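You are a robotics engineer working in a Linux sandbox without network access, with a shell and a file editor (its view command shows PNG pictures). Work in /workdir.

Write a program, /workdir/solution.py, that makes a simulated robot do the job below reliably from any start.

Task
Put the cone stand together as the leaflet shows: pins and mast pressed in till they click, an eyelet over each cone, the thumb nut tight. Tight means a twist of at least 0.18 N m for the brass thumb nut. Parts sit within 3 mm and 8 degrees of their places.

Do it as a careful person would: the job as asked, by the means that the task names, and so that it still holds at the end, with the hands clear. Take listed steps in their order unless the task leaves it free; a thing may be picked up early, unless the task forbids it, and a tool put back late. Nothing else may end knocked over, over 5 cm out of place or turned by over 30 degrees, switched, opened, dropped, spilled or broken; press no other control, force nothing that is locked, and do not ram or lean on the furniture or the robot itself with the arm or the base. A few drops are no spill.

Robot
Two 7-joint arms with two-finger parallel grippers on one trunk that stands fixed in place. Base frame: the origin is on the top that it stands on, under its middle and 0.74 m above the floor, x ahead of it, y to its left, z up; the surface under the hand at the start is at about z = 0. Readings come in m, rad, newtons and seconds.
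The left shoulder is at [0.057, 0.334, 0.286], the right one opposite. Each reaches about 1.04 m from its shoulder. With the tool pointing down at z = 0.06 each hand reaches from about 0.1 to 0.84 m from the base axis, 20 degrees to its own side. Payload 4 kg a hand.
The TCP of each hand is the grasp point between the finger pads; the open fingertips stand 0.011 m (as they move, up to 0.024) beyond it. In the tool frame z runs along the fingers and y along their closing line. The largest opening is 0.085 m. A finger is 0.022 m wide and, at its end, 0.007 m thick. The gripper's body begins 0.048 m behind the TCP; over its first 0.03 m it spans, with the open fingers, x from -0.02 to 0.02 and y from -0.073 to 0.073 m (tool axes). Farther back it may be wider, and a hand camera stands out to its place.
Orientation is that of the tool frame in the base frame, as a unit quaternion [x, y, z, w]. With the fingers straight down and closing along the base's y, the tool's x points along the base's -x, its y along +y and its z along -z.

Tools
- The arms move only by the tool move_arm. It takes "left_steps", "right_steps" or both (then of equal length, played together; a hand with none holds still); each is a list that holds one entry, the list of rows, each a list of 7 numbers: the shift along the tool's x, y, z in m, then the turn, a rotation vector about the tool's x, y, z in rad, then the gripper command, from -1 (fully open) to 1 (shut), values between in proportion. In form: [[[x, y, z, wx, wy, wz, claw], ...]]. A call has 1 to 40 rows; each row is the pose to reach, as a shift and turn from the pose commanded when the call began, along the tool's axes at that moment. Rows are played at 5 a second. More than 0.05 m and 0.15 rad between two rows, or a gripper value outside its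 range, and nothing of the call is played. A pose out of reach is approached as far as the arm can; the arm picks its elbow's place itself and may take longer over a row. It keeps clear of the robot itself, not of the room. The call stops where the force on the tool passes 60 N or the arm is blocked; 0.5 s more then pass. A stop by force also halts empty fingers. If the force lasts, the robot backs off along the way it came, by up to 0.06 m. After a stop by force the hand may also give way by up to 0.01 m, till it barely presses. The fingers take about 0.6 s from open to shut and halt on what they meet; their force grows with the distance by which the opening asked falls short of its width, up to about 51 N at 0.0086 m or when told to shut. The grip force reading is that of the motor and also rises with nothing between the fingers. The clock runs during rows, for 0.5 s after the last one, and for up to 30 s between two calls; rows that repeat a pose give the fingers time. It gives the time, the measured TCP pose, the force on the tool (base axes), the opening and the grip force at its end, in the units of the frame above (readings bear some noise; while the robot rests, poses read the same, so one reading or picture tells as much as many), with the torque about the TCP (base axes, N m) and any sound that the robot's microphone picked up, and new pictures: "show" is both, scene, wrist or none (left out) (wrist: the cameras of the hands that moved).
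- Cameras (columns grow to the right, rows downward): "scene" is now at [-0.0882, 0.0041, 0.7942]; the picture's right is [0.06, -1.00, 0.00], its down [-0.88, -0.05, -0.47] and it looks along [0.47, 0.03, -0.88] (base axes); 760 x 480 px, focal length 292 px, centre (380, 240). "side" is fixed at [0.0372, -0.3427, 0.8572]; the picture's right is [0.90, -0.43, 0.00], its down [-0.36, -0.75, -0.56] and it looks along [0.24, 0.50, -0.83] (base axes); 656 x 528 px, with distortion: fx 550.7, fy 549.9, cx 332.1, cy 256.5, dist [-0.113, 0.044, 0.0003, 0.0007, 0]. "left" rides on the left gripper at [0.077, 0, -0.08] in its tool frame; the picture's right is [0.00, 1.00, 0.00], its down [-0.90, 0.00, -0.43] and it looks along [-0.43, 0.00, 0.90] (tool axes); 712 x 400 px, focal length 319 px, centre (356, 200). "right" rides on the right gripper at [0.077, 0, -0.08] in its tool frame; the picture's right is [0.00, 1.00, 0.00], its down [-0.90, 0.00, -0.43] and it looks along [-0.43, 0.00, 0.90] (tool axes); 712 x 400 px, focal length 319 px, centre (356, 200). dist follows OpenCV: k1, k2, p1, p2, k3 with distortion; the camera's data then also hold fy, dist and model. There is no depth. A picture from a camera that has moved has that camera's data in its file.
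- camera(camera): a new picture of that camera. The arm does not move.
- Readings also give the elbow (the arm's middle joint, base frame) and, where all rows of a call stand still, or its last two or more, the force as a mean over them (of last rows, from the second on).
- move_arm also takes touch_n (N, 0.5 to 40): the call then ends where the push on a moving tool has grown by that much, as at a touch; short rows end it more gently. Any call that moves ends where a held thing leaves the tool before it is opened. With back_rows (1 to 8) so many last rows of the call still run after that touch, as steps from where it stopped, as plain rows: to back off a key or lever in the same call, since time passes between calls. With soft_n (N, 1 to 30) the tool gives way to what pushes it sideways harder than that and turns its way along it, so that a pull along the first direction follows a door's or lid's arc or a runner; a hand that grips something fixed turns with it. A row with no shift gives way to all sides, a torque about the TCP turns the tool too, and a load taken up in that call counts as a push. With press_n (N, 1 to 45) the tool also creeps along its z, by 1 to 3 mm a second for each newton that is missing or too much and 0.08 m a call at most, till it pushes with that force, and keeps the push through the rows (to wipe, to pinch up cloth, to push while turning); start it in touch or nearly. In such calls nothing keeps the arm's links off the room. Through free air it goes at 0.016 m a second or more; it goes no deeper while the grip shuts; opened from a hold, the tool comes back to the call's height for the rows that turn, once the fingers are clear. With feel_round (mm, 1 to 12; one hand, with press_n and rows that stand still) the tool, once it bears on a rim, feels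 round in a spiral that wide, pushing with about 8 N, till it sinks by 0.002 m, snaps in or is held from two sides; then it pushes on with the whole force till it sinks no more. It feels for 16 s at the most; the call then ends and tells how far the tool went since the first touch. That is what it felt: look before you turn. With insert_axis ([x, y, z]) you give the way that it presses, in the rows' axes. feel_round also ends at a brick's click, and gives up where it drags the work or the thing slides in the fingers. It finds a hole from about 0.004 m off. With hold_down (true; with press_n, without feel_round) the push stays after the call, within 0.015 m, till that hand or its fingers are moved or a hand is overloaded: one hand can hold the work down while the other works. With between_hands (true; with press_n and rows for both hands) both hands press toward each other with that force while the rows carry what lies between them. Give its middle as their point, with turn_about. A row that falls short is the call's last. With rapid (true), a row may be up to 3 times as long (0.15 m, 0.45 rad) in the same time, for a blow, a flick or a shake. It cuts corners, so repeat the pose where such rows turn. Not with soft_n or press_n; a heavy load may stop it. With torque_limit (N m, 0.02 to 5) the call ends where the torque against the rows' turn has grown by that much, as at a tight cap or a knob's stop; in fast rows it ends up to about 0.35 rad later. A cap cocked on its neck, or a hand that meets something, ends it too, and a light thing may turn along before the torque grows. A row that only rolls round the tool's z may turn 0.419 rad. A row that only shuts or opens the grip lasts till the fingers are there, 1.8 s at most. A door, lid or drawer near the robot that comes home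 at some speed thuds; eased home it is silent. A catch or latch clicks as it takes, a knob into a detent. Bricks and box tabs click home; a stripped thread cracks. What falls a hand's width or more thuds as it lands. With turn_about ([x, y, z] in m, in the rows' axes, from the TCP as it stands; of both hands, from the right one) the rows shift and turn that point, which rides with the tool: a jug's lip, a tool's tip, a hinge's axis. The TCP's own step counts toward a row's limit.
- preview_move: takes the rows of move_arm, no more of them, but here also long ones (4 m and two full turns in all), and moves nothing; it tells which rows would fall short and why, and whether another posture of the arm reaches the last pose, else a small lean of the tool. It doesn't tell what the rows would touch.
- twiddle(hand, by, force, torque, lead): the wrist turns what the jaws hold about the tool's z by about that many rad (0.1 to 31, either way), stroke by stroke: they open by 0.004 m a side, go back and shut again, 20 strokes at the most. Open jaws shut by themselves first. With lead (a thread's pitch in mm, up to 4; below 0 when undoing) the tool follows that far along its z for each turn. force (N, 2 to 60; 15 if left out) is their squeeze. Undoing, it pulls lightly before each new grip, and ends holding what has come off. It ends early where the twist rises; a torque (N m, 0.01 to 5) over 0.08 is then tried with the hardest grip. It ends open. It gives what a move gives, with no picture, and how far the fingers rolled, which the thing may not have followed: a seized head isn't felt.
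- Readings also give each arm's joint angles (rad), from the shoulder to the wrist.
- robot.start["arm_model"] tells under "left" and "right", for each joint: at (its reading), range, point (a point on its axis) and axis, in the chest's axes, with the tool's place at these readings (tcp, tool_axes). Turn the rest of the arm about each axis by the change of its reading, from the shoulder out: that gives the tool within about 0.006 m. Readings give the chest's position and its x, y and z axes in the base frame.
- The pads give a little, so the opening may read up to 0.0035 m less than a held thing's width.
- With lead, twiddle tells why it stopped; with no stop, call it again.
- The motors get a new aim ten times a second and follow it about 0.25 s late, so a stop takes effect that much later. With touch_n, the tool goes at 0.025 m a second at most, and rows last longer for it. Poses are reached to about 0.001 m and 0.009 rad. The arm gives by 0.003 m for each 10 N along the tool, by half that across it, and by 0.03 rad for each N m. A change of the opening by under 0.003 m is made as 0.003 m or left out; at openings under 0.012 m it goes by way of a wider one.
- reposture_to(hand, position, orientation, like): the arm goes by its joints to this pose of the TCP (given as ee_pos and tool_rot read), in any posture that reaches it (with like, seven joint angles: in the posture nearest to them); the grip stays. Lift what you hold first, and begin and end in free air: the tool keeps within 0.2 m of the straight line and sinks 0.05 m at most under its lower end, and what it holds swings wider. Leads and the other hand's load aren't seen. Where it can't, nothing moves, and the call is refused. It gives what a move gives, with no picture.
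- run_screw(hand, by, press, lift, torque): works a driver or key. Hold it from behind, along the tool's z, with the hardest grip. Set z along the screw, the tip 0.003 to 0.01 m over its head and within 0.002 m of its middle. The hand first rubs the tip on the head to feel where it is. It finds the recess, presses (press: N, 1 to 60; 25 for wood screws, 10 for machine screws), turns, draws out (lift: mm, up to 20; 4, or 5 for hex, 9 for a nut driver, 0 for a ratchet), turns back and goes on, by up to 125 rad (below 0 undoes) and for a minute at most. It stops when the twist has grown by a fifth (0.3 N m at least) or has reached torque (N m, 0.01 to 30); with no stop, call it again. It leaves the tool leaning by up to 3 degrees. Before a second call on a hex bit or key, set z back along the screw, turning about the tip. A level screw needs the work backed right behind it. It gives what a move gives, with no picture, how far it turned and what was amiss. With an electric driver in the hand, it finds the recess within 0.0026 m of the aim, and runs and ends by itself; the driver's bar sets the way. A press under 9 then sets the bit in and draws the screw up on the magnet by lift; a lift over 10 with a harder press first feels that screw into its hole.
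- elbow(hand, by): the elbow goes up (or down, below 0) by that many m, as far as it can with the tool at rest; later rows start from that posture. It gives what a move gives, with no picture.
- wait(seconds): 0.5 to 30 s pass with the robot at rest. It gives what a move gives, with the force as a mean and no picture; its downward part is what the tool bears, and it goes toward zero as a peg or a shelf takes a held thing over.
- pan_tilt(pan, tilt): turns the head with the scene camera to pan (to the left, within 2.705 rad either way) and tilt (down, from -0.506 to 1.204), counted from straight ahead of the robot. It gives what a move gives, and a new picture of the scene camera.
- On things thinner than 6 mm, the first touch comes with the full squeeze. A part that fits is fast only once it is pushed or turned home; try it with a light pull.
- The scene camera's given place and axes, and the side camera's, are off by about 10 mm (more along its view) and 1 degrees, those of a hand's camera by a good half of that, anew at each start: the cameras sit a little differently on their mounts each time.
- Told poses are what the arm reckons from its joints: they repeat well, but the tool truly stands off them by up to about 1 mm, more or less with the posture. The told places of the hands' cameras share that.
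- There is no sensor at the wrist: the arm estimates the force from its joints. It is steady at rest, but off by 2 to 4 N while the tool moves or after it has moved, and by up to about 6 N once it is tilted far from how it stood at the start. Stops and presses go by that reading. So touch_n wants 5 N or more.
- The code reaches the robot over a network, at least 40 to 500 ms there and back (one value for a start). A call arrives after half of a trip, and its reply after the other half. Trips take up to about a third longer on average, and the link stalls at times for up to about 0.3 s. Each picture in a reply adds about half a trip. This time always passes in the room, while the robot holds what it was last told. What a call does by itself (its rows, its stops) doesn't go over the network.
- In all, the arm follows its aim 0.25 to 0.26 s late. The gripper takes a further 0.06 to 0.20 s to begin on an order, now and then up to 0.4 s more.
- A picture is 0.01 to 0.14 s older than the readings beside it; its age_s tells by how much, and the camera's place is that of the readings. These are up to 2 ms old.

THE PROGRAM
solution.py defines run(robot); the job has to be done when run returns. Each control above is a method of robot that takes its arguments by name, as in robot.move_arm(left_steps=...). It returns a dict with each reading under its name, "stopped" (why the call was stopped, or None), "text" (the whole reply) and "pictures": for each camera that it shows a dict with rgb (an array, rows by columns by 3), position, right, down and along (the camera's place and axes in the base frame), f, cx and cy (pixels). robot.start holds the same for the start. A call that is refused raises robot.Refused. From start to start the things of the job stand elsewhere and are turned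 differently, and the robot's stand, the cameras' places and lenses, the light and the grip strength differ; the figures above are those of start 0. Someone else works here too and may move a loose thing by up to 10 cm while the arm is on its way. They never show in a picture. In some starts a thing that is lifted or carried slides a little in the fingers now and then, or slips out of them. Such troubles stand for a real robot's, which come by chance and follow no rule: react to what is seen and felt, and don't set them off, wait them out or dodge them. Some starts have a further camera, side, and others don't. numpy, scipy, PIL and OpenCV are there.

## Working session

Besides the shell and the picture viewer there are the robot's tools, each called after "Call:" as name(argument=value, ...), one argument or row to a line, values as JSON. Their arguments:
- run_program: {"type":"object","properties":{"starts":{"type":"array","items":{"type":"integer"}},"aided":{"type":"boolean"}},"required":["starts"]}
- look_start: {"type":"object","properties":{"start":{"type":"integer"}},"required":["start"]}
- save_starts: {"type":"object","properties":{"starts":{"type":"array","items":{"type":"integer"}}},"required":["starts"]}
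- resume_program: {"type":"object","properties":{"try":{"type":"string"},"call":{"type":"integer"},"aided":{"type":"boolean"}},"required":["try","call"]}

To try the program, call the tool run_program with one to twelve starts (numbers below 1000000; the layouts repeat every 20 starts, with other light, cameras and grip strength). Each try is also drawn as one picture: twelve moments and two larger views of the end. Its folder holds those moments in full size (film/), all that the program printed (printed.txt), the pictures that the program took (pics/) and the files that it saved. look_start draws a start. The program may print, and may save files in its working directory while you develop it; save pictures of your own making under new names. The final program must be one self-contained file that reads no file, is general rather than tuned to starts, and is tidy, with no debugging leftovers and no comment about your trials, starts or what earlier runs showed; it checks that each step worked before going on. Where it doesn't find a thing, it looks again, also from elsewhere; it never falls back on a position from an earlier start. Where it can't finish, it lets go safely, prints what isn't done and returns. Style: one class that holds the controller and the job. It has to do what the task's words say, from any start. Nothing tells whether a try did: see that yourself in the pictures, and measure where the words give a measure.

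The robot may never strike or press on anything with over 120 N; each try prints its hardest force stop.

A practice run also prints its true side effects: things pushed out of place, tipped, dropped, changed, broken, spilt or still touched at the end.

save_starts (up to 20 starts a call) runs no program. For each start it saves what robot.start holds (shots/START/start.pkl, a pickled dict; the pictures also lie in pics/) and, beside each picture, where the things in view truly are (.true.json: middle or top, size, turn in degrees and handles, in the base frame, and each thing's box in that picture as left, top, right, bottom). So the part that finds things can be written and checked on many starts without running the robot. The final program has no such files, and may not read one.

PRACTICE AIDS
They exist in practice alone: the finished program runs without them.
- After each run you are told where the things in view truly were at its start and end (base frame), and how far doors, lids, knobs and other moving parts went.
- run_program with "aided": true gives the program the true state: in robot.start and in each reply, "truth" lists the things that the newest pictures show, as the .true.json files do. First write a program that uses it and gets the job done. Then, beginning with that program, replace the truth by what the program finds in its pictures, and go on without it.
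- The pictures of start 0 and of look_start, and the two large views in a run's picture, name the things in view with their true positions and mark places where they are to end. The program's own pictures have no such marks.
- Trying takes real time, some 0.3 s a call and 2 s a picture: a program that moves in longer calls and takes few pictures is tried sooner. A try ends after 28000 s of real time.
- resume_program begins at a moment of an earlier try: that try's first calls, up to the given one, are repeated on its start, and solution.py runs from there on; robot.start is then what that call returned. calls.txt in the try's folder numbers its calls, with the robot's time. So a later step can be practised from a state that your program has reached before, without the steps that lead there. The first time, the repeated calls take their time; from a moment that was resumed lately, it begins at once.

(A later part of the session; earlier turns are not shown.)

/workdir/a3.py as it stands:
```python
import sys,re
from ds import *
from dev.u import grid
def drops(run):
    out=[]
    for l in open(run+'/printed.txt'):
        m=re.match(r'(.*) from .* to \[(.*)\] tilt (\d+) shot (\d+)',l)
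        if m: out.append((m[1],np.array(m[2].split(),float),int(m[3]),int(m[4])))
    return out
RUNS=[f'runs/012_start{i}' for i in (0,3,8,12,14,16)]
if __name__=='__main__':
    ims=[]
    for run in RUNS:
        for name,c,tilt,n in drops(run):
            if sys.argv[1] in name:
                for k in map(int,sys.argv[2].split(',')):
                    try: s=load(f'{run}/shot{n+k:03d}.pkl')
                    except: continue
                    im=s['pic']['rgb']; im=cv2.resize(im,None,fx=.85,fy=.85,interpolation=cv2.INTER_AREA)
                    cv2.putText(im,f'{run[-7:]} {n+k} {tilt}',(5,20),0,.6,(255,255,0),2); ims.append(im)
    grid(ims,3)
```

```bash
cd /workdir && cat dev/e_motion.py dev/f_see.py
```

```text
class ConeStandJob:
    """Drives the robot and puts the cone stand together.

    `things` holds where each thing is: its pose on a carrier (the base, the block or a hand) or,
    without one, in the robot's base frame. A step that goes wrong raises RuntimeError.
    """

    def __init__(self, robot):
        self.robot = robot
        self.state = dict(robot.start)
        self.arms = {hand: make_arm(robot.start, hand) for hand in HANDS}
        self.claw = {hand: -1.0 for hand in HANDS}
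        self.aims = {}
        self.mounts = {}
        self.things = {name: Rec(on=None, pose=None, lost=True) for name in SOUGHT}
        self.things.update({name: Rec(on="block", pose=pose, lost=False) for name, pose in IN_BLOCK.items()})
        self.head_error = None
        self.table_end = 1.0
        self.fallen = set()
        self.decoys = []
        self.shunned = []
        self.done = []
        self.busy = None

    # ------------------------------------------------------------ the robot's controls

    def call(self, control, **arguments):
        try:
            reply = getattr(self.robot, control)(**arguments)
        except self.robot.Refused as refusal:
            raise RuntimeError(f"{control} was refused: {refusal}") from refusal
        self.state.update(reply)
        return reply

    def tool(self, hand):
        return frame(self.state[hand + "_ee_pos"], Rotation.from_quat(self.state[hand + "_tool_rot"]).as_rotvec())

    def joints(self, hand):
        return np.array(self.state[hand + "_joint angles"])

    def play(self, hand, rows, **options):
        steps = [[[float(value) for value in (*row, self.claw[hand])] for row in rows]]
        return self.call("move_arm", **{hand + "_steps": steps}, **options)

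    def set_fingers(self, hand, opening):
        claw = float(np.clip(1 - 2 * opening / FULL_OPENING, -1, 1))
        if claw != self.claw[hand]:
            self.claw[hand] = claw
            self.play(hand, np.zeros((2, 6)))

    def glide(self, hand, goal, step=0.02, **options):
        """Moves the tool straight to a pose. Rows count from the last aim, where that is known."""
        change = inverse(self.aims.pop(hand, self.tool(hand))) @ goal
        way = np.r_[change[:3, 3], turn_of(change)]
        count = int(np.clip(np.ceil(max(norm(way[:3]) / step, norm(way[3:]) / 0.08)), 1, 39))
        reply = self.play(hand, np.minimum(np.arange(1, count + 2) / count, 1)[:, None] * way, **options)
        if not reply["stopped"] and distance(self.tool(hand), goal) < 1.5 * MM:
            self.aims[hand] = goal
        self.check_load(hand)
        return reply

    def reach(self, hand, goal):
        """Moves straight through free air, and makes sure that the tool got there."""
        for _ in range(3):
            if hand in self.aims and distance(self.aims[hand], goal) < 0.2 * MM:
                return
            if self.glide(hand, goal)["stopped"]:
                break
        if distance(self.tool(hand), goal) > 3 * MM:
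            self.shunned.append((hand, goal))
            raise RuntimeError(f"the {hand} hand fell short of its aim")

    def press(self, hand, force, rows=np.zeros((8, 6)), **options):
        """Pushes straight down with that force; tells whether a click was heard."""
        self.aims.pop(hand, None)
        down = [float(value) for value in -self.tool(hand)[2, :3]]
        reply = self.play(hand, rows, press_n=force, insert_axis=down, **options)
        self.check_load(hand)
        return clicked(reply)

    # ------------------------------------------------------------ where things are

    def place_of(self, name):
        if name in HANDS:
            return self.tool(name)
        thing = self.things[name]
        return thing.pose if thing.on is None else self.place_of(thing.on) @ thing.pose

    def middle_of(self, name):
        return carry(self.place_of(name), PARTS[name].body.middle)

    def seat_of(self, name):
        return self.place_of("base") @ STEPS[name].seat

    def riders(self, carrier):
        return [name for name, thing in self.things.items() if thing.on == carrier]

    def standing(self, without=()):
        """The body and pose of each thing whose place is known and that no hand holds."""
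        return [(PARTS[name].body, self.place_of(name)) for name, thing in self.things.items()
                if name not in without and thing.on not in HANDS and not self.things[thing.on or name].lost]

    def walls(self):
        """The wall behind the leaflet, and the room beyond the table's right end."""
        leaflet = self.things["leaflet"]
        return [] if leaflet.lost else [(WALL, leaflet.pose), (SIDE_WALL, leaflet.pose @ frame((self.table_end, 0, 0)))]

    def obstacles(self, without=()):
        return [(HEAD_POST, np.eye(4)), *self.walls(), *self.standing(("leaflet", *without))]

    def lose(self, name):
        """From now on the part may lie anywhere and any way up."""
        self.things[name] = Rec(on=None, pose=self.place_of(name), lost=True)
        self.fallen.add(name)

    def check_load(self, hand):
        for name in self.riders(hand):
            if self.state[hand + "_width"] < 0.6 * self.things[name].width:
                self.lose(name)
                raise RuntimeError(f"the {name} slipped out of the fingers")

    def tool_balls(self, hand, opening=None):
        """Spheres round a hand and what it holds, in the tool's frame."""
        spheres = [hand_balls(self.state[hand + "_width"] if opening is None else opening)]
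        for name in self.riders(hand):
            points = carry(self.things[name].pose, PARTS[name].body.edges[::8, :3])
            spheres.append(np.c_[points, np.full(len(points), 2 * MM)])
        return np.vstack(spheres)

    def gaps(self, hand, joints, riders, without=()):
        """For postures (n, 7), the gap to each thing in the room, to the robot and to the table."""
        spheres = arm_balls(self.arms[hand], joints, riders)
        other = other_hand(hand)
        if other in without:
            idle = arm_balls(self.arms[other], np.zeros((1, 7)), riders)[:, :INNER_BALLS + 3]
        else:
            idle = arm_balls(self.arms[other], self.joints(other)[None], self.tool_balls(other))
        return np.column_stack([*[gap_to_body(spheres, *body) for body in self.obstacles(without)],
                                gap_between(spheres, idle) - 0.01,
                                gap_between(spheres[:, LINK_BALLS:], spheres[:, :INNER_BALLS]),
                                gap_to_table(spheres[:, INNER_BALLS:])])

    # ------------------------------------------------------------ choosing postures and ways

    def stance(self, hand, poses, riders, without=(), lifts=(0,), costs=0.0):
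        """Of these tool poses, the one that leaves most room on the way straight down to it, and the cost of each."""
        arm, count = self.arms[hand], (len(SWIVELS), len(poses), len(lifts))
        goals = np.array([shifted(pose, lift * UP) for pose in poses for lift in lifts] * len(SWIVELS))
        joints, possible = solve(arm, goals, np.repeat(SWIVELS, len(poses) * len(lifts)))
        joints, usable = joints.reshape(*count, 7), possible.reshape(count).all(2)
        usable &= np.ptp(joints, axis=2).max(2) < 1.5
        usable &= [not any(h == hand and distance(pose, bad) < 0.03 + max(lifts) and distance(pose, bad, level=True) < 0.03
                           for h, bad in self.shunned) for pose in poses]
        if not usable.any():
            return Rec(cost=np.inf, each=np.full(len(poses), np.inf))
        gaps = self.gaps(hand, joints[usable].reshape(-1, 7), riders, without)
        gaps = gaps.reshape(usable.sum(), len(lifts), -1).min(1)
        cost = np.full(count[:2], np.inf)
        cost[usable] = np.where(gaps.min(1) > MM, 3 * (np.clip(1 - gaps / 0.03, 0, 1) ** 2).sum(1), np.inf)
        cost += (costs + 0.5 * np.abs(SWIVELS)[:, None] + 0.08 * np.abs(joints[:, :, 0] - self.joints(hand)).max(2)
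                 + np.clip(np.abs(joints[:, :, 0, 6]) - 2.3, 0, 1) + 3 * np.clip(-0.2 - joints[..., 1].min(2), 0, 1)
                 + 4 * np.clip(1.0 - joints[..., 3].min(2), 0, 1) + 6 * np.clip(0.35 - np.abs(joints[..., 5]).min(2), 0, 1))
        swivel, best = np.unravel_index(cost.argmin(), cost.shape)
        return Rec(cost=cost.min(), each=cost.min(0), hand=hand, index=best, pose=poses[best], swivel=SWIVELS[swivel],
                   joints=joints[swivel, best])

    def room_on_way(self, hand, first, last):
        """The least gap on each of these ways by the joints."""
        ways = first[:, None] + np.linspace(0, 1, 20)[:, None] * (last - first)[:, None]
        return self.gaps(hand, ways.reshape(-1, 7), self.tool_balls(hand)).reshape(len(ways), -1).min(1)

    def route(self, hand, goal, swivel):
        """A free way to a pose, as low as is safe: how far to rise first, and the postures to pass."""
        arm, now, lifts = self.arms[hand], self.joints(hand), np.array([0, 0.03, 0.06, 0.1, 0.14, 0.19])
        first, can_rise = solve(arm, np.array([shifted(self.tool(hand), lift * UP) for lift in lifts]), now[2], now)
        last, can_end = solve(arm, np.array([shifted(goal, lift * UP) for lift in lifts]), swivel)
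        first[0], can_rise[0] = now, True
        up, down = np.nonzero(can_rise[:, None] & can_end)
        if len(up) == 0:
            return None
        room = self.room_on_way(hand, first[up], last[down])
        best = np.argmin(lifts[up] + lifts[down] + 30 * np.clip(0.035 - room, 0, 1))
        way = Rec(rise=lifts[up[best]], drop=lifts[down[best]], postures=[last[down[best]]], room=room[best])
        if way.room < 0.025:
            ends = [np.flatnonzero(possible) for possible in (can_rise, can_end)]
            up, down = [end[np.argmax(np.minimum(self.gaps(hand, joints[end], self.tool_balls(hand)).min(1), 0.04))]
                        for end, joints in zip(ends, (first, last))]
            detours = (first[up] + last[down]) / 2 + np.array(
                [(swing, pitch, 0, bend, 0, -pitch - bend, roll * (last[down, 6] - first[up, 6]))
                 for swing in (0, 0.35, -0.35, 0.7, -0.7) for pitch, bend in ((0, 0), (-0.2, 0), (-0.3, 0.3), (0.15, -0.5))
                 for roll in (0, 0.5, -0.5)])
            detours = detours[(np.abs(detours) < arm.limits[:, 1] - 0.05).all(1) & (detours[:, 1] > -0.35)]
            if len(detours):
                room = np.minimum(self.room_on_way(hand, first[up] + 0 * detours, detours),
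                                  self.room_on_way(hand, detours, last[down] + 0 * detours))
                best = np.argmax(np.minimum(room, 0.035))
                if room[best] > way.room + 5 * MM:
                    way = Rec(rise=lifts[up], drop=lifts[down], postures=[detours[best], last[down]], room=room[best])
        return way if way.room > 4 * MM else None

    def travel(self, hand, goal, swivel):
        """Goes to a pose: straight up, across by the joints, and straight down."""
        way = self.route(hand, goal, swivel)
        if way is None:
            self.shunned.append((hand, goal))
            raise RuntimeError(f"the {hand} hand has no free way")
        if way.rise:
            self.reach(hand, shifted(self.tool(hand), way.rise * UP))
        for posture in way.postures:
            before = self.joints(hand)
            if not self.take_posture(hand, posture):
                self.shunned.append((hand, goal))
                self.take_posture(hand, before)
                raise RuntimeError(f"the {hand} arm didn't get through")
        self.reach(hand, goal)

    def take_posture(self, hand, posture):
        pose = unfold(self.arms[hand], posture[None])[2][0]
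        self.aims.pop(hand, None)
        try:
            reply = self.call("reposture_to", hand=hand, position=pose[:3, 3].tolist(), like=posture.tolist(),
                              orientation=Rotation.from_matrix(pose[:3, :3]).as_quat().tolist())
        except RuntimeError:
            return False
        if distance(self.tool(hand), pose) < 1.5 * MM:
            self.aims[hand] = pose
        self.check_load(hand)
        return not reply["stopped"]

    def make_room(self, hand, postures):
        """Takes the other arm out of the way of these postures, and of the way to them."""
        other, now, self.busy = other_hand(hand), self.joints(hand), hand
        ways = np.vstack([np.linspace(now, posture, 5) for posture in postures])
        needed = arm_balls(self.arms[hand], ways, hand_balls(FULL_OPENING)[::3]).reshape(1, -1, 4)
        arm, riders = self.arms[other], self.tool_balls(other)
        if gap_between(arm_balls(arm, self.joints(other)[None], riders)[:, INNER_BALLS:], needed)[0] > 0.09:
            return
        shoulder = arm.points[0]
        poses = np.array([upright((shoulder[0] + x, shoulder[1] + y, z), yaw) @ TOOL_DOWN
                          for x, y in RESTING_PLACES[other] for z in (0.34, 0.42) for yaw in np.arange(6) * np.pi / 3])
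        room = gap_between(arm_balls(arm, solve(arm, poses, 0)[0], riders)[:, INNER_BALLS:], needed)
        rest = self.stance(other, poses, riders, costs=20 * np.clip(0.16 - room, 0, 1))
        if rest.cost < np.inf and distance(rest.pose, self.tool(other)) > 0.02:
            self.travel(other, rest.pose, rest.swivel)

    # ------------------------------------------------------------ seeing

    def view_of(self, camera, picture):
        """A picture, screened where the robot itself stands in it."""
        view = make_view(picture)
        view.camera, view.pose = camera, view.told @ self.mounts.get(camera, np.eye(4))
        view.doubt = np.repeat([0.3 * MM, 0.001] if camera in self.mounts else [8 * MM, 0.015], 3)
        solids = [solid.corners for solid in HEAD_POST.solids[:3]]
        for hand in HANDS:
            opening = self.state[hand + "_width"]
            spheres = arm_balls(self.arms[hand], self.joints(hand)[None], hand_balls(opening))[0]
            solids += ball_solids(spheres[:LINK_BALLS - 3] if hand == camera else spheres)
            solids += [carry(self.tool(hand), corners) for corners in finger_solids(opening)]
        view = screened(view, solids, 1 if camera in self.mounts else 4 if camera == "scene" else 10)
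        if camera == "scene" and self.head_error is not None:
            view.pose = shifted(view.pose, self.head_error)
        return view

    def look(self, camera):
        return self.view_of(camera, self.call("camera", camera=camera)["pictures"][camera])

    def body_of(self, name):
        """A thing with all that rides on it. The pins in the block tell which way round it lies."""
        riders = [moved(PARTS[rider].body, self.things[rider].pose) for rider in self.riders(name)]
        body = joined(PARTS[name].body, riders)
        if name == "block":
            body.marks = body.marks + [group for rider in riders if len(rider.marks) > 1 for group in rider.marks[:1]]
        return body

    def past_loads(self, view):
        """The view, screened where the hands hold something."""
        return screened(view, [carry(self.place_of(name), solid.corners) for hand in HANDS for name in self.riders(hand)
                               for solid in PARTS[name].body.solids], 3)

    def open_places(self, name, step, around, radius, bodies, shun_decoys):
        """Places on the table, near a point, that none of these bodies takes up."""
        places = np.stack(np.meshgrid(np.arange(-0.15, 0.8, step), np.arange(-0.85, 0.7, step), [0]), -1).reshape(-1, 3)
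        places = places[norm(places[:, :2] - around[:2]) < radius]
        for place in [place for decoy, place in self.decoys if decoy == name and shun_decoys]:
            places = places[norm(places[:, :2] - place[:2]) > 0.02]
        for body, pose in bodies:
            places = places[gap_to_body(low_points(places), body, pose) > 2 * MM]
        return places

    def locate(self, name, view, radius):
        """The best fit of a thing in the picture, within `radius` of where it was last; None without a good one."""
        part, thing, body, view = PARTS[name], self.things[name], self.body_of(name), self.past_loads(view)
        fits = []
        if not thing.lost:
            fit = fit_on_table(view, body, thing.pose, 5 * MM)
            if fit.support > 0.55 and fit.colour > 0.15 and fit.share > 0.12:
                if fit.support > 0.7:
                    return fit
                fits.append(changed(fit, score=fit.score + 0.1))
        last = next((pose for pose in (thing.pose, self.things["base"].pose) if pose is not None), frame((0.25, 0, 0)))
        if name not in self.fallen:
            step = np.clip(body.radius / 14, 4 * MM, 0.014)
            span = np.pi / 2 if thing.pose is not None else np.pi / part.sides
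            yaws = [0] if part.sides == ROUND else heading(last) + np.arange(-span, span, 1.3 * step / body.radius)
            others = self.standing((name, *self.riders(name))) + self.walls()[:name != "leaflet"]
            places = self.open_places(name, step, last[:3, 3], radius, others, view.camera == "scene")
            for guess in best_poses([view], body, np.eye(4), yaws, places, 4):
                fit = fit_on_table(view, body, guess, 1.5 * step)
                if fit.support > 0.55 and fit.score > 0.33 and fit.share > 0.3:
                    fits.append(fit)
        return max(fits, key=lambda fit: fit.score - 0.6 * norm(fit.pose[:2, 3] - last[:2, 3]), default=None)

    def locate_fallen(self, name, views, radius):
        """The best fit in these pictures of a part that may lie any way up, on the table, the base or the block."""
        part, last = STEPS[name], self.middle_of(name)
        hiding = [carry(pose, solid.corners) for body, pose in self.standing((name, "base", "block", "leaflet")) for solid in body.solids]
        views = [screened(view, hiding, 2) for view in views]
        step = np.clip(part.body.radius / 14, 4 * MM, 6 * MM)
        floors = [self.open_places(name, step, last, radius, self.walls()[:1], len(views) == 1)]
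        for carrier, heights in FLOORS.items():
            over = gap_to_body(low_points(floors[0]), PARTS[carrier].body, self.place_of(carrier)) < 5 * MM
            floors += [floors[0][over] + height * MM * UP for height in heights[:len(views)]]
        fits = []
        for degrees in part.leans:
            sides, body = part.sides if degrees % 180 == 0 else 1, part.body
            yaws = [0] if sides == ROUND else np.arange(0, 2 * np.pi / sides, min(1.3 * step / body.radius, 0.4))
            if degrees == 0:
                body = changed(body, edges=body.edges[body.edges[:, 2] > 0], main_edges=body.edges[body.edges[:, 2] > 0])
            for guess in best_poses(views, body, resting(body, degrees), yaws, np.vstack(floors), 7):
                fit = fit_anyhow(views, body, guess, 1.5 * step)
                fit.score -= 0.3 * norm(carry(fit.pose, body.middle)[:2] - last[:2])
                if fit.share > 0.3 and carry(fit.pose, body.corners)[:, 2].min() > -4 * MM:
                    fits.append(fit)
        return max(fits, key=lambda fit: fit.score, default=Rec(score=0.0))

    def note(self, name, fit):
        """Keeps a thing's place. The first that a hand sees shows how far off the head's camera is."""
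        thing, camera = self.things[name], fit.view.camera
        if camera in HANDS and self.head_error is None and not thing.lost and name != "leaflet":
            self.head_error = fit.pose[:3, 3] - thing.pose[:3, 3]
            for other in self.things.values():
                if other.on is None and not other.lost:
                    other.pose = shifted(other.pose, self.head_error)
        self.things[name] = Rec(on=None, pose=fit.pose, lost=False, seen_by=camera)

    def spot(self, name, view):
        """Measures a thing, or its carrier, that a hand's picture should show; gives the fit, or None if it doesn't show."""
        name = self.things[name].on or name
        thing, fit = self.things[name], self.locate(name, view, 0.16)
        if fit is not None:
            self.note(name, fit)
        elif name not in self.fallen:
            thing.lost = True
            if thing.seen_by == "scene":
                self.decoys.append((name, thing.pose[:3, 3]))
        self.refresh(view, name)
        return fit

    def refresh(self, view, but=None):
        """Measures anew whatever stands in plain view of a hand."""
        for name, thing in self.things.items():
            if name != but and thing.on is None and not thing.lost:
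                pixels = project(view, carry(thing.pose, PARTS[name].body.edges[:, :3]))
                if sample(view.free, pixels).mean() > (0.2 if name == "leaflet" else 0.7):
                    fit = self.locate(name, view, 0.05 if name == "leaflet" else 0.13)
                    if fit is not None:
                        self.note(name, fit)

    def measure_table(self, view):
        """Finds how far the table is seen to reach on the leaflet's right; it reaches past the right arm."""
        along = np.arange(0.25, 1.0, 0.01)
        points = np.stack(np.meshgrid(along, np.arange(-0.4, 0.05, 0.01), [0], indexing="ij"), -1)[:, :, 0]
        pixels = project(view, carry(self.place_of("leaflet"), points))
        seen = (sample(view.likeness["table"] * view.free, pixels) > 0.5).sum(1) > 5
        arm = arm_balls(self.arms["right"], self.joints("right")[None], hand_balls(0))[0]
        self.table_end = along[seen].max(initial=carry(inverse(self.place_of("leaflet")), arm[:, :3])[:, 0].max() + 0.12)

    def adjust_mount(self, hand, fits):
        """Finds the seat of the hand's camera that makes these fits of the base agree."""
        seen = [project(fit.view, carry(fit.pose, BASE.corners)) for fit in fits]

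        def guess(values):
            return ([changed(fit.view, pose=fit.view.told @ frame(values[:3], values[3:6])) for fit in fits],
                    fits[-1].pose @ upright((*values[6:8], 0), values[8]))

        def errors(values):
            views, base = guess(values)
            misses = [project(view, carry(base, BASE.corners)) - pixels for view, pixels in zip(views, seen)]
            return np.r_[np.ravel(misses) / 8, values[:6] / views[0].doubt]

        views, base = guess(least_squares(errors, np.zeros(9)).x)
        fit = fit_edges(views, self.body_of("base"), base, [0.01, 0.01, 0, 0, 0, 0.1], views[0].doubt, [5, 3.5, 3, 2, 1.5, 1.5])
        if fit.support < 0.55:
            raise RuntimeError(f"the {hand} hand's views of the base don't agree")
        self.mounts[hand] = inverse(views[0].told) @ views[0].pose @ fit.mount
        self.things["base"].pose = fit.pose

    def measure_load(self, name, view):
        """Measures how the part sits in the fingers, where it may have slid or swung; tells whether it shows."""
        thing = self.things[name]
        tool, pads = self.tool(thing.on), frame((0, 0, tip_depth(thing.width) - 0.01))
        view, body, fits = changed(view, pose=inverse(tool) @ view.pose), moved(PARTS[name].body, thing.pose), []
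        trials = [(0, 0.4 * MM, 0.005, 0.05), (0, 3 * MM, 0.05, 0.0)]
        for swing, shift, turn, merit in trials + [(swing, 3 * MM, 0.1, -0.08) for swing in (0.2, -0.2, 0.45, -0.45, 0.7, -0.7)]:
            if swing and max(fit.score for fit in fits) > 0.72:
                break
            for slide in np.arange(-4, 29, 4) * MM:
                guess = shifted(pads @ frame(turn=(0, swing, 0)) @ inverse(pads), -slide * tool[2, :3])
                fit = fit_edges([view], body, guess, [shift, 0.3 * MM, 2 * MM, 0.004, turn, 0.004], view.doubt, [9, 7, 5, 3, 2, 1.5, 1.5])
                fits.append(changed(fit, score=fit.support + merit - 3 * norm(fit.pose[:3, 3])))
        best = max(fits, key=lambda fit: fit.score)
        if best.support > 0.45:
            thing.pose = best.pose @ thing.pose
        return best.support > 0.45

    def measure_seated(self, name, view):
        """The fit of a part on its way into its place on the base, at the height where it shows best."""
        part, seat = STEPS[name], self.seat_of(name)
        socket = [changed(moved(BASE, inverse(part.seat)), edges=BASE.edges[:0])] if name == "mast" else []
        fits = [fit_edges([view], joined(part.body, socket), shifted(seat, rise * UP), [0.5 * MM, 0.5 * MM, 3 * MM, 0.01, 0.01, 0.05],
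                          view.doubt, [6, 4, 3, 2, 1.5, 1.5]) for rise in np.arange(0, 21, 4) * MM]
        return max(fits, key=lambda fit: fit.support - 3 * fit.pose[2, 3])
```

```bash
cd /workdir && cat dev/f_look.py dev/g_job.py dev/tail_dev.py; cat dev/x_drop.py
```

```text
    # ------------------------------------------------------------ looking for things

    def survey(self):
        """Finds every thing in the pictures of the start, and looks round for those that they miss."""
        views = {camera: self.view_of(camera, self.robot.start["pictures"][camera]) for camera in ("scene", *HANDS)}
        for name in SOUGHT:
            self.search(name, views["scene"])
        self.find("leaflet")
        self.measure_table(views["scene"])
        for hand in HANDS:
            self.refresh(views[hand])
        for name in SOUGHT:
            self.find(name)

    def lookouts(self, near):
        """Pictures from elsewhere: the head's, then the hands' from above, those nearest to a place first."""
        yield self.look("scene")
        if self.things["leaflet"].lost:
            pan, tilt = self.state["head pan, tilt"]
            for turn, nod in ((0, -0.3), (-0.5, -0.1), (0.5, -0.1), (0, 0)):
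                yield self.view_of("scene", self.call("pan_tilt", pan=pan + turn, tilt=tilt + nod)["pictures"]["scene"])
            return
        places = carry(self.place_of("leaflet"), [(x, y, 0) for x in (0, 0.2, -0.2, 0.36, -0.36) for y in (-0.24, -0.4)])
        if near is not None:
            places = [near, near, *sorted(places, key=lambda place: norm(place - near))]
        hands = [hand for hand in HANDS if not self.riders(other_hand(hand))]
        last = None
        for place in places:
            poses = np.array([upright((*(place[:2] + offset), 0.28), yaw) @ TOOL_DOWN
                              for offset in ((0, 0), (0.08, 0)) for yaw in np.arange(12) * np.pi / 6])
            costs = np.array([2.0 * (last is not None and distance(pose, last) < 0.12) + 10 * norm(pose[:2, 3] - place[:2])
                              for pose in poses])
            plan = min((self.stance(hand, poses, self.tool_balls(hand), (other_hand(hand),), costs=costs) for hand in hands),
                       key=lambda plan: plan.cost)
            if plan.cost < np.inf:
                try:
                    self.make_room(plan.hand, [plan.joints[0]])
                    self.travel(plan.hand, plan.pose, plan.swivel)
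                except RuntimeError as trouble:
                    print(f"Can't look from there: {trouble}.")
                    continue
                last = plan.pose
                yield self.look(plan.hand)
                yield self.look("scene")

    def find(self, name):
        """Makes sure that the place of the thing, or of its carrier, is known."""
        name = self.things[name].on or name
        thing = self.things[name]
        if thing.lost:
            for view in self.lookouts(None if thing.pose is None else thing.pose[:3, 3]):
                if self.search(name, view):
                    return
            raise RuntimeError(f"the {name} isn't to be seen")

    def calibrate(self, hand):
        """Learns how the hand's camera really sits, from views of the base all round."""
        self.set_fingers(hand, FULL_OPENING)
        fits = []
        rolls = np.array([2.3, 0.8, -0.8, -2.3]) * (1 if self.joints(hand)[6] > 0 else -1)
        for roll, wanted, aside in zip(rolls, (0.25, 0.13, 0.21, 0.13), (0, 0.03, -0.04, -0.02)):
            self.find("base")
            poses = np.array([upright((*self.place_of("base")[:2, 3], height), yaw) @ TOOL_DOWN @ frame((0, aside, 0))
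                              for height in (0.13, 0.17, 0.21, 0.25) for yaw in np.arange(18) * np.pi / 9])
            costs = np.abs(solve(self.arms[hand], poses, 0)[0][:, 6] - roll) + 10 * np.abs(poses[:, 2, 3] - wanted)
            plan = self.stance(hand, poses, self.tool_balls(hand), (other_hand(hand),), costs=costs)
            if plan.cost == np.inf:
                raise RuntimeError(f"the {hand} hand can't get over the base")
            self.make_room(hand, [plan.joints[0]])
            self.travel(hand, plan.pose, plan.swivel)
            fits.append(self.spot("base", self.look(hand)))
            if fits[-1] is None or distance(fits[0].pose, fits[-1].pose) > 0.035:
                return
        self.adjust_mount(hand, fits)

    # ------------------------------------------------------------ taking a part

    def seat_of(self, name):
        return self.place_of("base") @ STEPS[name].seat

    def seat_stance(self, hand, name, grip):
        """The best way for a hand with this grip to put the part in its place."""
        part, turns = STEPS[name], turns_of(self.seat_of(name), STEPS[name].sides)
        rise = part.entry - part.seat[2, 3] + 0.04
        poses = np.array([turn @ grip for turn in turns])
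        costs = -0.6 * np.clip(((self.place_of("base")[:3, 3] - poses[:, :3, 3]) * poses[:, :3, 0]).sum(1) / 0.055, -1, 0)
        if name == "thumb nut":
            costs = np.abs(solve(self.arms[hand], poses, 0)[0][:, 6] - 1.0 * self.arms[hand].axes[6, 2])
        return self.stance(hand, poses, hand_balls(part.opening), (name, other_hand(hand)), (0, rise / 2, max(rise, 0.09)), costs)

    def choose_grasp(self, name):
        """The hand and the grip that suit both the place where the part is and where it goes."""
        part, plans = STEPS[name], []
        for tilt in (0, 0.25, -0.25, 0.5, -0.5):
            grip = grip_of(part, tilt)
            for hand in HANDS:
                plan = self.stance(hand, [turn @ grip for turn in turns_of(self.place_of(name), part.sides)],
                                   hand_balls(part.opening), (name, other_hand(hand)), (0, 0.03, 0.07, 0.12))
                if plan.cost < np.inf:
                    plan.grip, plan.seat = grip, self.seat_stance(hand, name, grip)
                    plan.cost += plan.seat.cost + 20 * abs(tilt) + 1.5 * (hand not in self.mounts) + 1.0 * (hand != self.busy)
                    plans.append(plan)
            if min((plan.cost for plan in plans), default=np.inf) < 4:
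                break
        best = min(plans, key=lambda plan: plan.cost, default=Rec(cost=np.inf))
        if best.cost == np.inf:
            raise RuntimeError(f"neither hand can take the {name} and fit it")
        return best

    def close_in(self, name, plan):
        """Comes down over the part, looking on the way. Gives the grasp, or None if the part isn't there."""
        hand, part, grasp = plan.hand, STEPS[name], plan.pose
        self.set_fingers(hand, part.opening)
        self.travel(hand, shifted(grasp, 0.12 * UP), plan.swivel)
        clear = max(part.body.corners[:, 2].max() - part.tips + 0.012, 0.035)
        for lift in (clear, clear):
            if self.spot(name, self.look(hand)) is None:
                return None
            grasp = min((turn @ plan.grip for turn in turns_of(self.place_of(name), part.sides)),
                        key=lambda pose: distance(pose, plan.pose))
            if distance(grasp, plan.pose) > 0.02:
                return None
            self.reach(hand, shifted(grasp, lift * UP))
        return grasp

    def pick(self, name):
        part = STEPS[name]
        for _ in range(6):
            self.find(name)
            plan = self.choose_grasp(name)
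            hand = plan.hand
            self.make_room(hand, [*plan.joints[[0, -1]], *plan.seat.joints[[0, -1]]])
            if hand not in self.mounts:
                self.calibrate(hand)
                continue
            grasp = self.close_in(name, plan)
            if grasp is not None:
                break
        else:
            raise RuntimeError(f"the {name} is never where it was seen")
        self.lower(hand, grasp)
        if distance(self.tool(hand), grasp) > 3 * MM:
            raise RuntimeError(f"the fingers met something on their way to the {name}")
        self.set_fingers(hand, 0)
        if abs(self.state[hand + "_width"] - part.width) > 3 * MM:
            raise RuntimeError(f"the fingers didn't close on the {name}")
        inside = inverse(self.tool(hand)) @ self.place_of(name)
        inside[1, 3] = 0
        self.things[name] = Rec(on=hand, pose=inside, lost=False)
        self.glide(hand, shifted(self.tool(hand), 0.055 * UP), 0.01)
        return hand

    def lower(self, hand, goal):
        """Goes down to a pose slowly, and stops at a touch."""
        for _ in range(3):
            reply = self.glide(hand, goal, 4 * MM, touch_n=10)
            if not reply["stopped"] or reply[hand + "_contact_force"][2] > 4:
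                return

    # ------------------------------------------------------------ fitting a part

    def line_up(self, hand, name):
        """Brings the held part to just over its place, measuring both in the hand's camera."""
        part = STEPS[name]
        for _ in range(4):
            self.find("base")
            plan = self.seat_stance(hand, name, inverse(self.things[name].pose))
            if plan.cost == np.inf:
                raise RuntimeError(f"the {hand} hand can't bring the {name} to its place")
            self.make_room(hand, plan.joints[[0, -1]])
            rise = part.entry - part.seat[2, 3]
            self.travel(hand, shifted(plan.pose, (rise + 0.04) * UP), plan.swivel)
            for attempt in range(5):
                view = self.look(hand)
                self.measure_load(name, view)
                if self.spot("base", view) is None:
                    break
                goal = min((turn @ inverse(self.things[name].pose) for turn in turns_of(self.seat_of(name), part.sides)),
                           key=lambda pose: distance(pose, plan.pose))
                if distance(goal, plan.pose) > 0.04:
                    break
                goal = shifted(goal, (rise + 7 * MM) * UP)
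                near = attempt > 0 and distance(self.tool(hand), goal) < 2 * MM
                self.reach(hand, goal)
                if near:
                    return
        raise RuntimeError(f"the {name} couldn't be lined up with its place")

    def height_over_seat(self, name):
        return self.place_of(name)[2, 3] - STEPS[name].seat[2, 3]

    def sink(self, hand, force):
        """Lets the held part down till it bears; tells whether a click was heard."""
        for _ in range(10):
            before = self.tool(hand)[2, 3]
            if self.press(hand, force):
                return True
            if before - self.tool(hand)[2, 3] < 0.7 * MM:
                break
        return False

    def stir(self, hand, radius):
        """Presses lightly while circling, so that a part that is caught on an edge drops in."""
        angle = np.linspace(0, 6 * np.pi, 36)
        level = radius * np.sin(angle / 6)[:, None] * np.c_[np.cos(angle), np.sin(angle), 0 * angle]
        return self.press(hand, 6, np.c_[level @ self.tool(hand)[:3, :3], np.zeros((36, 3))])

    def set_in(self, hand, name):
        """Gets the lined-up part into or onto its counterpart; tells whether it clicked already."""
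        part = STEPS[name]
        depth = part.entry - part.seat[2, 3]
        inside = {"guide bar": 2.5 * MM, "thumb nut": depth + MM}.get(name, depth - 3.5 * MM)
        force = 16 if part.clicks else 7
        if depth > 0.03:
            self.lower(hand, shifted(self.tool(hand), (2 * MM - self.height_over_seat(name)) * UP))
        heard = self.sink(hand, 7) or (part.clicks and self.sink(hand, force))
        for radius in (1.2 * MM, 2.5 * MM):
            if not heard and self.height_over_seat(name) > inside:
                heard = self.stir(hand, radius) or self.sink(hand, force)
        if not heard and self.height_over_seat(name) > inside:
            heard = self.press(hand, 10, np.zeros((2, 6)), feel_round=5) or self.sink(hand, force)
        if not heard and self.height_over_seat(name) > inside:
            raise RuntimeError(f"the {name} doesn't go in")
        return heard

    def press_home(self, hand):
        """Presses harder and harder till the click; tells whether it came."""
        if any(self.sink(hand, force) for force in (30, 45)):
            return True
        self.press(hand, 45, np.zeros((3, 6)))
        return clicked(self.glide(hand, shifted(self.tool(hand), -0.022 * UP), MM))

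    def let_go(self, hand, name):
        """Opens the fingers and takes them up clear of the part."""
        part = STEPS[name]
        self.things[name] = Rec(on=None, pose=self.place_of(name), lost=False, seen_by=hand)
        self.set_fingers(hand, part.opening)
        self.reach(hand, shifted(self.tool(hand), (part.body.corners[:, 2].max() - part.tips + 0.025) * UP))

    def screw_down(self, hand):
        """Runs the nut down its stud and tightens it; gives the largest twist that was felt."""
        self.things["thumb nut"] = Rec(on="base", pose=STEPS["thumb nut"].seat, lost=False)
        self.aims.pop(hand, None)
        for _ in range(6):
            if "twist" in (self.call("twiddle", hand=hand, by=31, force=25, torque=0.25, lead=1.0)["stopped"] or ""):
                break
        twists, opening = [], STEPS["thumb nut"].width + 0.01
        self.set_fingers(hand, opening)
        stroke = np.linspace(0, 1, 13)[1:, None] * [0, 0, 0, 0, 0, 0.7]
        if self.joints(hand)[6] * self.arms[hand].axes[6, 2] < -1.9:
            self.play(hand, -stroke[3::4])
        while len(twists) < 2 or (max(twists) < 0.22 and len(twists) < 6):
            self.set_fingers(hand, 0)
            loaded = self.play(hand, stroke)[hand + "_moment"][2]
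            self.set_fingers(hand, opening)
            twists.append(loaded - self.state[hand + "_moment"][2])
            self.play(hand, -stroke[3::4])
        return max(twists)

    def confirm(self, name, hand):
        """Checks in a picture that the part sits in its place."""
        view = self.look(hand)
        self.things[name] = Rec(on="base", pose=STEPS[name].seat, lost=False)
        self.spot("base", view)
        fit = self.measure_seated(name, view)
        print(name, hand, f"sup {fit.support:.2f}", ((fit.pose[:3, 3] - self.seat_of(name)[:3, 3]) * 1e3).round(1), "t", self.state["time"], file=self.robot.log)

    def fit(self, name):
        part = STEPS[name]
        hand = self.things[name].on if self.things[name].on in HANDS else self.pick(name)
        self.line_up(hand, name)
        heard = self.set_in(hand, name)
        if part.clicks and not heard:
            heard = self.press_home(hand)
            if not heard:
                print(name, "NO CLICK")
        if part.clicks:
            self.press(hand, 3)
        if name == "thumb nut":
            print("twist", round(self.screw_down(hand), 2), "t", self.state["time"])
        self.let_go(hand, name)
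        self.confirm(name, hand)

    def back_off(self):
        """After a step that went wrong: takes the hand that was at work up into free air."""
        hand = self.busy
        if not self.riders(hand) and self.state[hand + "_width"] < 0.03:
            self.set_fingers(hand, 0.03)
        self.glide(hand, shifted(self.tool(hand), 0.05 * UP), 0.01)

    def run(self):
        self.survey()
        for name in STEPS:
            for attempt in range(4):
                try:
                    self.fit(name)
                    break
                except RuntimeError as trouble:
                    print(f"{name}: {trouble}.", "call", self.robot.k)
                    if attempt == 3:
                        raise
                    self.back_off()
            self.done.append(name)


import pickle, sys, time, traceback


class Spy:
    """Development only: logs calls and saves pictures."""
    def __init__(self, robot):
        self.r, self.start, self.Refused, self.n, self.k = robot, robot.start, robot.Refused, 0, 0
        self.log = open("log.txt", "w", buffering=1)
        self.job = None
        self.cpu = time.process_time()

    def stack(self):
        return [f.name for f in traceback.extract_stack() if f.name not in ("run", "call", "wrapped", "stack", "<module>", "play", "<genexpr>", "_run_code", "_run_module_as_main", "fit")][-5:]

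    def __getattr__(self, name):
        def wrapped(**kw):
            self.k += 1
            cpu = time.process_time() - self.cpu
            try:
                rep = getattr(self.r, name)(**kw)
            except self.Refused as e:
                print(self.k, name, "REFUSED", e, kw, file=self.log)
                raise
            self.cpu = time.process_time()
            st = "/".join(self.stack())
            if name in ("camera", "pan_tilt"):
                cam = kw.get("camera", "scene")
                self.n += 1
                pic = dict(rep["pictures"][cam])
                pic["rgb"] = cv2.imencode(".png", np.ascontiguousarray(pic["rgb"], np.uint8))[1]
                job = self.job
                pickle.dump(dict(pic=pic, camera=cam, state={k: v for k, v in job.state.items() if k not in ("pictures", "truth", "text")},
                                 truth=rep.get("truth"), tag=st, things={k: vars(v) for k, v in job.things.items()}, mounts=job.mounts, extra=dict(head_error=job.head_error, table_end=job.table_end), done=job.done, call=self.k),
                            open(f"shot{self.n:03d}.pkl", "wb"))
                print(self.k, f"cpu {cpu:.1f} shot", self.n, cam, st, file=self.log)
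                return rep
            h = kw.get("hand") or ("left" if "left_steps" in kw else "right")
            opts = {k: v for k, v in kw.items() if k in ("press_n", "touch_n", "feel_round")}
            extra = [l for l in rep["text"].splitlines() if not l.startswith(("left", "right", "chest", "head", "time", "pictures", "truth"))]
            like = ""
            if "like" in kw:
                like = f"dq {np.abs(np.array(kw['like']) - rep[h + '_joint angles']).max():.2f} q {rep[h + '_joint angles']}"
            print(self.k, f"t {rep['time']:.0f} cpu {cpu:.1f}", st, name, h[0], opts or "", rep[h + "_ee_pos"], "w", rep[h + "_width"], "F", rep[h + "_contact_force"], "Mz", rep[h + "_moment"][2], like, " | ".join(extra)[:260], file=self.log)
            return rep
        return wrapped


def run(robot):
    spy = Spy(robot)
    pickle.dump({k: v for k, v in robot.start.items()}, open("start.pkl", "wb"))
    spy.job = ConeStandJob(spy)
    try:
        spy.job.run()
    except RuntimeError as e:
        print("FAILED", e, "t", spy.job.state["time"], "call", spy.k)
        for cam in ("scene", "left", "right"):
            spy.camera(camera=cam)


KEY = {"first pin": "spool pin", "second pin": "spool pin", "red cone": "red thread", "gold cone": "gold thread", "mast": "square mast", "guide bar": "guide bar", "thumb nut": "thumb nut"}


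def collect(self):
    rng = np.random.default_rng(int(abs(self.robot.start["right_ee_pos"][1]) * 1e5))
    self.survey()
    for name in STEPS:
        try:
            hand = self.pick(name)
            part = STEPS[name]
            plan = self.seat_stance(hand, name, inverse(self.things[name].pose))
            self.make_room(hand, plan.joints[[0, -1]])
            here = self.tool(hand)
            f = rng.choice([0.2, 0.5, 0.7, 0.9, 1.0])
            xy = here[:2, 3] * (1 - f) + f * plan.pose[:2, 3] + rng.normal(0, 0.015, 2)
            foot = self.place_of(name)[2, 3]
            z = here[2, 3] - foot + rng.uniform(0.11, 0.2)
            poses = np.array([upright((*xy, z), yaw) @ TOOL_DOWN @ frame(turn=(0, 0.35 * ("cone" in name), 0)) for yaw in np.arange(12) * np.pi / 6])
            p = self.stance(hand, poses, self.tool_balls(hand), costs=rng.uniform(0, 1, 12))
            if p.cost < np.inf:
                self.travel(hand, p.pose, p.swivel)
            way = rng.normal(0, 1, 2); way = 0.012 * way / norm(way)
            self.aims.pop(hand, None)
            self.things[name] = Rec(on=None, pose=self.place_of(name), lost=True, seen_by=hand)
            self.claw[hand] = -1.0
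            self.play(hand, np.arange(1, 5)[:, None] * [*way, 0, 0, 0.03, 0])
        except RuntimeError as e:
            print(name, e)
            hand = self.busy
        self.set_fingers(hand, FULL_OPENING)
        self.robot.now = name
        self.glide(hand, shifted(self.tool(hand), 0.05 * UP))
        self.call("wait", seconds=2)
        self.look(hand)
        self.look("scene")
        ts = [t for t in self.state["truth"] if KEY[name] in t["name"]]
        ts.sort(key=lambda t: norm(np.array(t["centre"][:2]) - self.things[name].pose[:2, 3]) + (t["tilt"] == 0) * 0.2)
        if not ts:
            print(name, "not in truth")
            continue
        c = np.array(ts[0]["centre"])
        print(name, "from", self.things[name].pose[:3, 3].round(3), "to", c, "tilt", ts[0]["tilt"], "shot", self.robot.n)
        yaws = []
        for height in (0.26, 0.16, 0.16):
            poses = np.array([upright((*c[:2], h), yaw) @ TOOL_DOWN for h in (height, height + 0.06, height + 0.12) for yaw in np.arange(12) * np.pi / 6])
            costs = np.array([10 * (p[2, 3] - height) + sum(1.5 * np.clip(1.8 - abs(wrap(heading(p @ TOOL_DOWN) - y)), 0, 2) for y in yaws) for p in poses])
            p = self.stance(hand, poses, self.tool_balls(hand), (other_hand(hand),), costs=costs)
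            if p.cost == np.inf:
                continue
            try:
                self.make_room(hand, [p.joints[0]])
                self.travel(hand, p.pose, p.swivel)
            except RuntimeError as e:
                print(e)
                continue
            yaws.append(heading(p.pose @ TOOL_DOWN))
            self.look(hand)


ConeStandJob.run = collect
```

```bash
cd /workdir; cat b1.py; cat b5.py; cat lg.sh; ls runs | tail -30; grep -n "def search" -A22 dev_v2/f_see.py; grep -n "def grip_of" -A8 dev_v2/*.py
```

```text
exec(open('t4.py').read().split("RUNS=")[0])
from a3 import drops,RUNS
KEY = {"first pin": "spool pin", "second pin": "spool pin", "red cone": "red thread", "gold cone": "gold thread", "mast": "square mast", "guide bar": "guide bar", "thumb nut": "thumb nut"}
RESTS={'pin':(0,34,90,105.5,120),'cone':(0,85,97,110,180),'mast':(0,70,82,90,98,110),'bar':(0,),'nut':(0,53,90,180)}
def at2(j,s):
    j.mounts=s['mounts'];j.head_error=s['extra']['head_error'];j.table_end=s['extra']['table_end'];return at(j,s)
def fallen(self,name,views,around,radius):
    part=STEPS[name];body=part.body
    solids=[carry(pose,solid.corners) for b,pose in self.standing((name,'base','block','leaflet')) for solid in b.solids]
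    views=[screened(v,solids,2) for v in views]
    step=np.clip(body.radius/14,4*MM,0.006)
    places=np.stack(np.meshgrid(np.arange(-0.15,0.8,step),np.arange(-0.85,0.7,step),[0]),-1).reshape(-1,3)
    places=places[norm(places-around*[1,1,0])<radius]
    for b,pose in self.walls(): places=places[gap_to_body(np.c_[places+8*MM*UP,np.zeros(len(places))][:,None],b,pose)>0]
    floors=[places]
    for b,pose in self.standing((name,)):
        for carrier,heights in ((BASE,(10,22,35)),(BLOCK,(32,))):
            if b is carrier:
                over=gap_to_body(np.c_[places+8*MM*UP,np.zeros(len(places))][:,None],b,pose)<0.005
                floors+=[places[over]+h*MM*UP for h in heights[:1 if len(views)==1 else 3]]
    places=np.vstack(floors)
    fits=[]
    for deg in RESTS[name.split()[-1]]:
        span=2*np.pi/(part.sides if deg%180==0 else 1)
        yaws=[0] if deg%180==0 and part.sides==ROUND else np.arange(0,span,min(1.3*step/body.radius,0.4))
        for g in best_poses(views,body,resting(body,deg),yaws,places,8 if body is NUT and deg%180 else 4):
            f=fit_anyhow(views,body,g,1.5*step);f.deg=deg;fits.append(f)
    return sorted([f for f in fits if f.share>0.3],key=lambda f:-f.score)
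def err(name,f,s):
    c=carry(f.pose,STEPS[name].body.middle)
    ts=[t for t in s['truth'] if KEY[name] in t['name']]
    if not ts: return 'no truth'
    t=min(ts,key=lambda t:norm(c-t['centre']))
    return f"d{((c-t['centre'])*1e3).round(0)} lean {np.degrees(lean(f.pose)):.0f}/{t['tilt']} sup {f.support:.2f} col {f.colour:.2f} sc {f.score:.2f}"
if __name__=='__main__':
  ims=[]
  for run in RUNS:
    j=setup(run)
    for name,c,tilt,n in drops(run):
        if not any(a in name for a in sys.argv[1].split(',')): continue
        ss=[load(f'{run}/shot{n+k:03d}.pkl') for k in (1,2,3) if f'{run}/shot{n+k:03d}.pkl' in files(run)]
        ss=[s for s in ss if s['tag'].endswith('collect/look')]
        if len(ss)<2: continue
        vs=[at2(j,s) for s in ss];t0=time.time()
        fs=fallen(j,name,vs,c+[.01,-.01,0],.05)
        print(run[-7:],name,n,f'{time.time()-t0:.1f}s',err(name,fs[0],ss[-1]) if fs else None,end=' || ')
        o=[f for f in fs if norm(f.pose[:3,2]-fs[0].pose[:3,2])>.4 or norm(f.pose[:3,3]-fs[0].pose[:3,3])>.01]
        print(err(name,o[0],ss[-1]) if o else '')
        if fs:
            for v,s in list(zip(vs,ss))[1:]:
                im=draw(changed(v,pose=v.pose@fs[0].mount),s['pic']['rgb'],[(STEPS[name].body,fs[0].pose)])
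                k=230/max(im.shape);ims.append(cv2.resize(im,None,fx=k,fy=k,interpolation=cv2.INTER_AREA))
  grid(ims,8)
exec(open('b1.py').read().split("if __name__")[0])
for run in RUNS:
    j=setup(run)
    for name,c,tilt,n in drops(run):
        if not any(a in name for a in sys.argv[1].split(',')): continue
        out=[]
        for k in (0,-1,1):
            s=load(f'{run}/shot{n+k:03d}.pkl')
            if not s['tag'].endswith('collect/look'): continue
            v=at2(j,s);t0=time.time()
            f=j.locate_fallen(name,[v],0.7)
            ts=[t for t in s['truth'] if KEY[name] in t['name']]
            if not f.score or not ts: out.append('none');continue
            cc=carry(f.pose,STEPS[name].body.middle);t=min(ts,key=lambda t:norm(cc-t['centre']))
            out.append(f"{norm((cc-t['centre'])[:2])*1e3:4.0f}mm {np.degrees(lean(f.pose)):3.0f}/{t['tilt']:3d} s{f.support:.2f} c{f.colour:.2f} ={f.score:.2f} {time.time()-t0:.0f}s")
        print(f'{run[14:]:2s} {name:10s}',' | '.join(out))
#!/bin/bash
sed -E 's/_run_module_as_main\///; s/_run_code\///; s/ move_arm//; s/ cpu 0\.[0-9]//; s/fit\///; s/\/glide//; s/, /,/g' $1/log.txt
007_start3
008_start3
009_start0
009_start1
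010_start10
010_start2
010_start4
010_start5
010_start6
010_start7
010_start8
010_start9
011_start12
011_start13
011_start14
011_start15
011_start16
011_start17
011_start18
011_start19
011_start3
011_start5
011_start6
011_start7
012_start0
012_start12
012_start14
012_start16
012_start3
012_start8
78:    def search(self, name, view):
79-        """Looks for a lost thing all over a picture."""
80-        fit = self.locate(name, view, 0.7)
81-        if fit is not None:
82-            self.note(name, fit)
83-        return fit is not None
84-
85-    def spot(self, name, view):
86-        """Measures a thing, or its carrier, that a hand's picture should show; gives the fit, or None if it is gone."""
87-        name = self.things[name].on or name
88-        thing, fit = self.things[name], self.locate(name, view, 0.16)
89-        if fit is None:
90-            thing.lost = True
91-            if thing.seen_by == "scene":
92-                self.decoys.append((name, thing.pose[:3, 3]))
93-        else:
94-            self.note(name, fit)
95-        self.refresh(view, name)
96-        return fit
97-
98-    def refresh(self, view, but=None):
99-        """Measures anew whatever stands in plain view of a hand."""
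100-        for name, thing in self.things.items():
dev_v2/c_arm.py:135:def grip_of(kind, tilt=0.0):
dev_v2/c_arm.py-136-    """The tool's pose in the frame of an upright part that it grips, tilted about its closing line."""
dev_v2/c_arm.py-137-    tips = frame((0, 0, kind.tips + 11 * MM * abs(np.sin(tilt))), (0, tilt, 0))
dev_v2/c_arm.py-138-    return tips @ TOOL_DOWN @ frame((0, 0, -tip_depth(kind.width)))
dev_v2/c_arm.py-139-
dev_v2/c_arm.py-140-
dev_v2/c_arm.py-141-def turns_of(pose, sides):
dev_v2/c_arm.py-142-    return [pose @ upright((0, 0, 0), 2 * np.pi * i / sides) for i in range(sides)]
```

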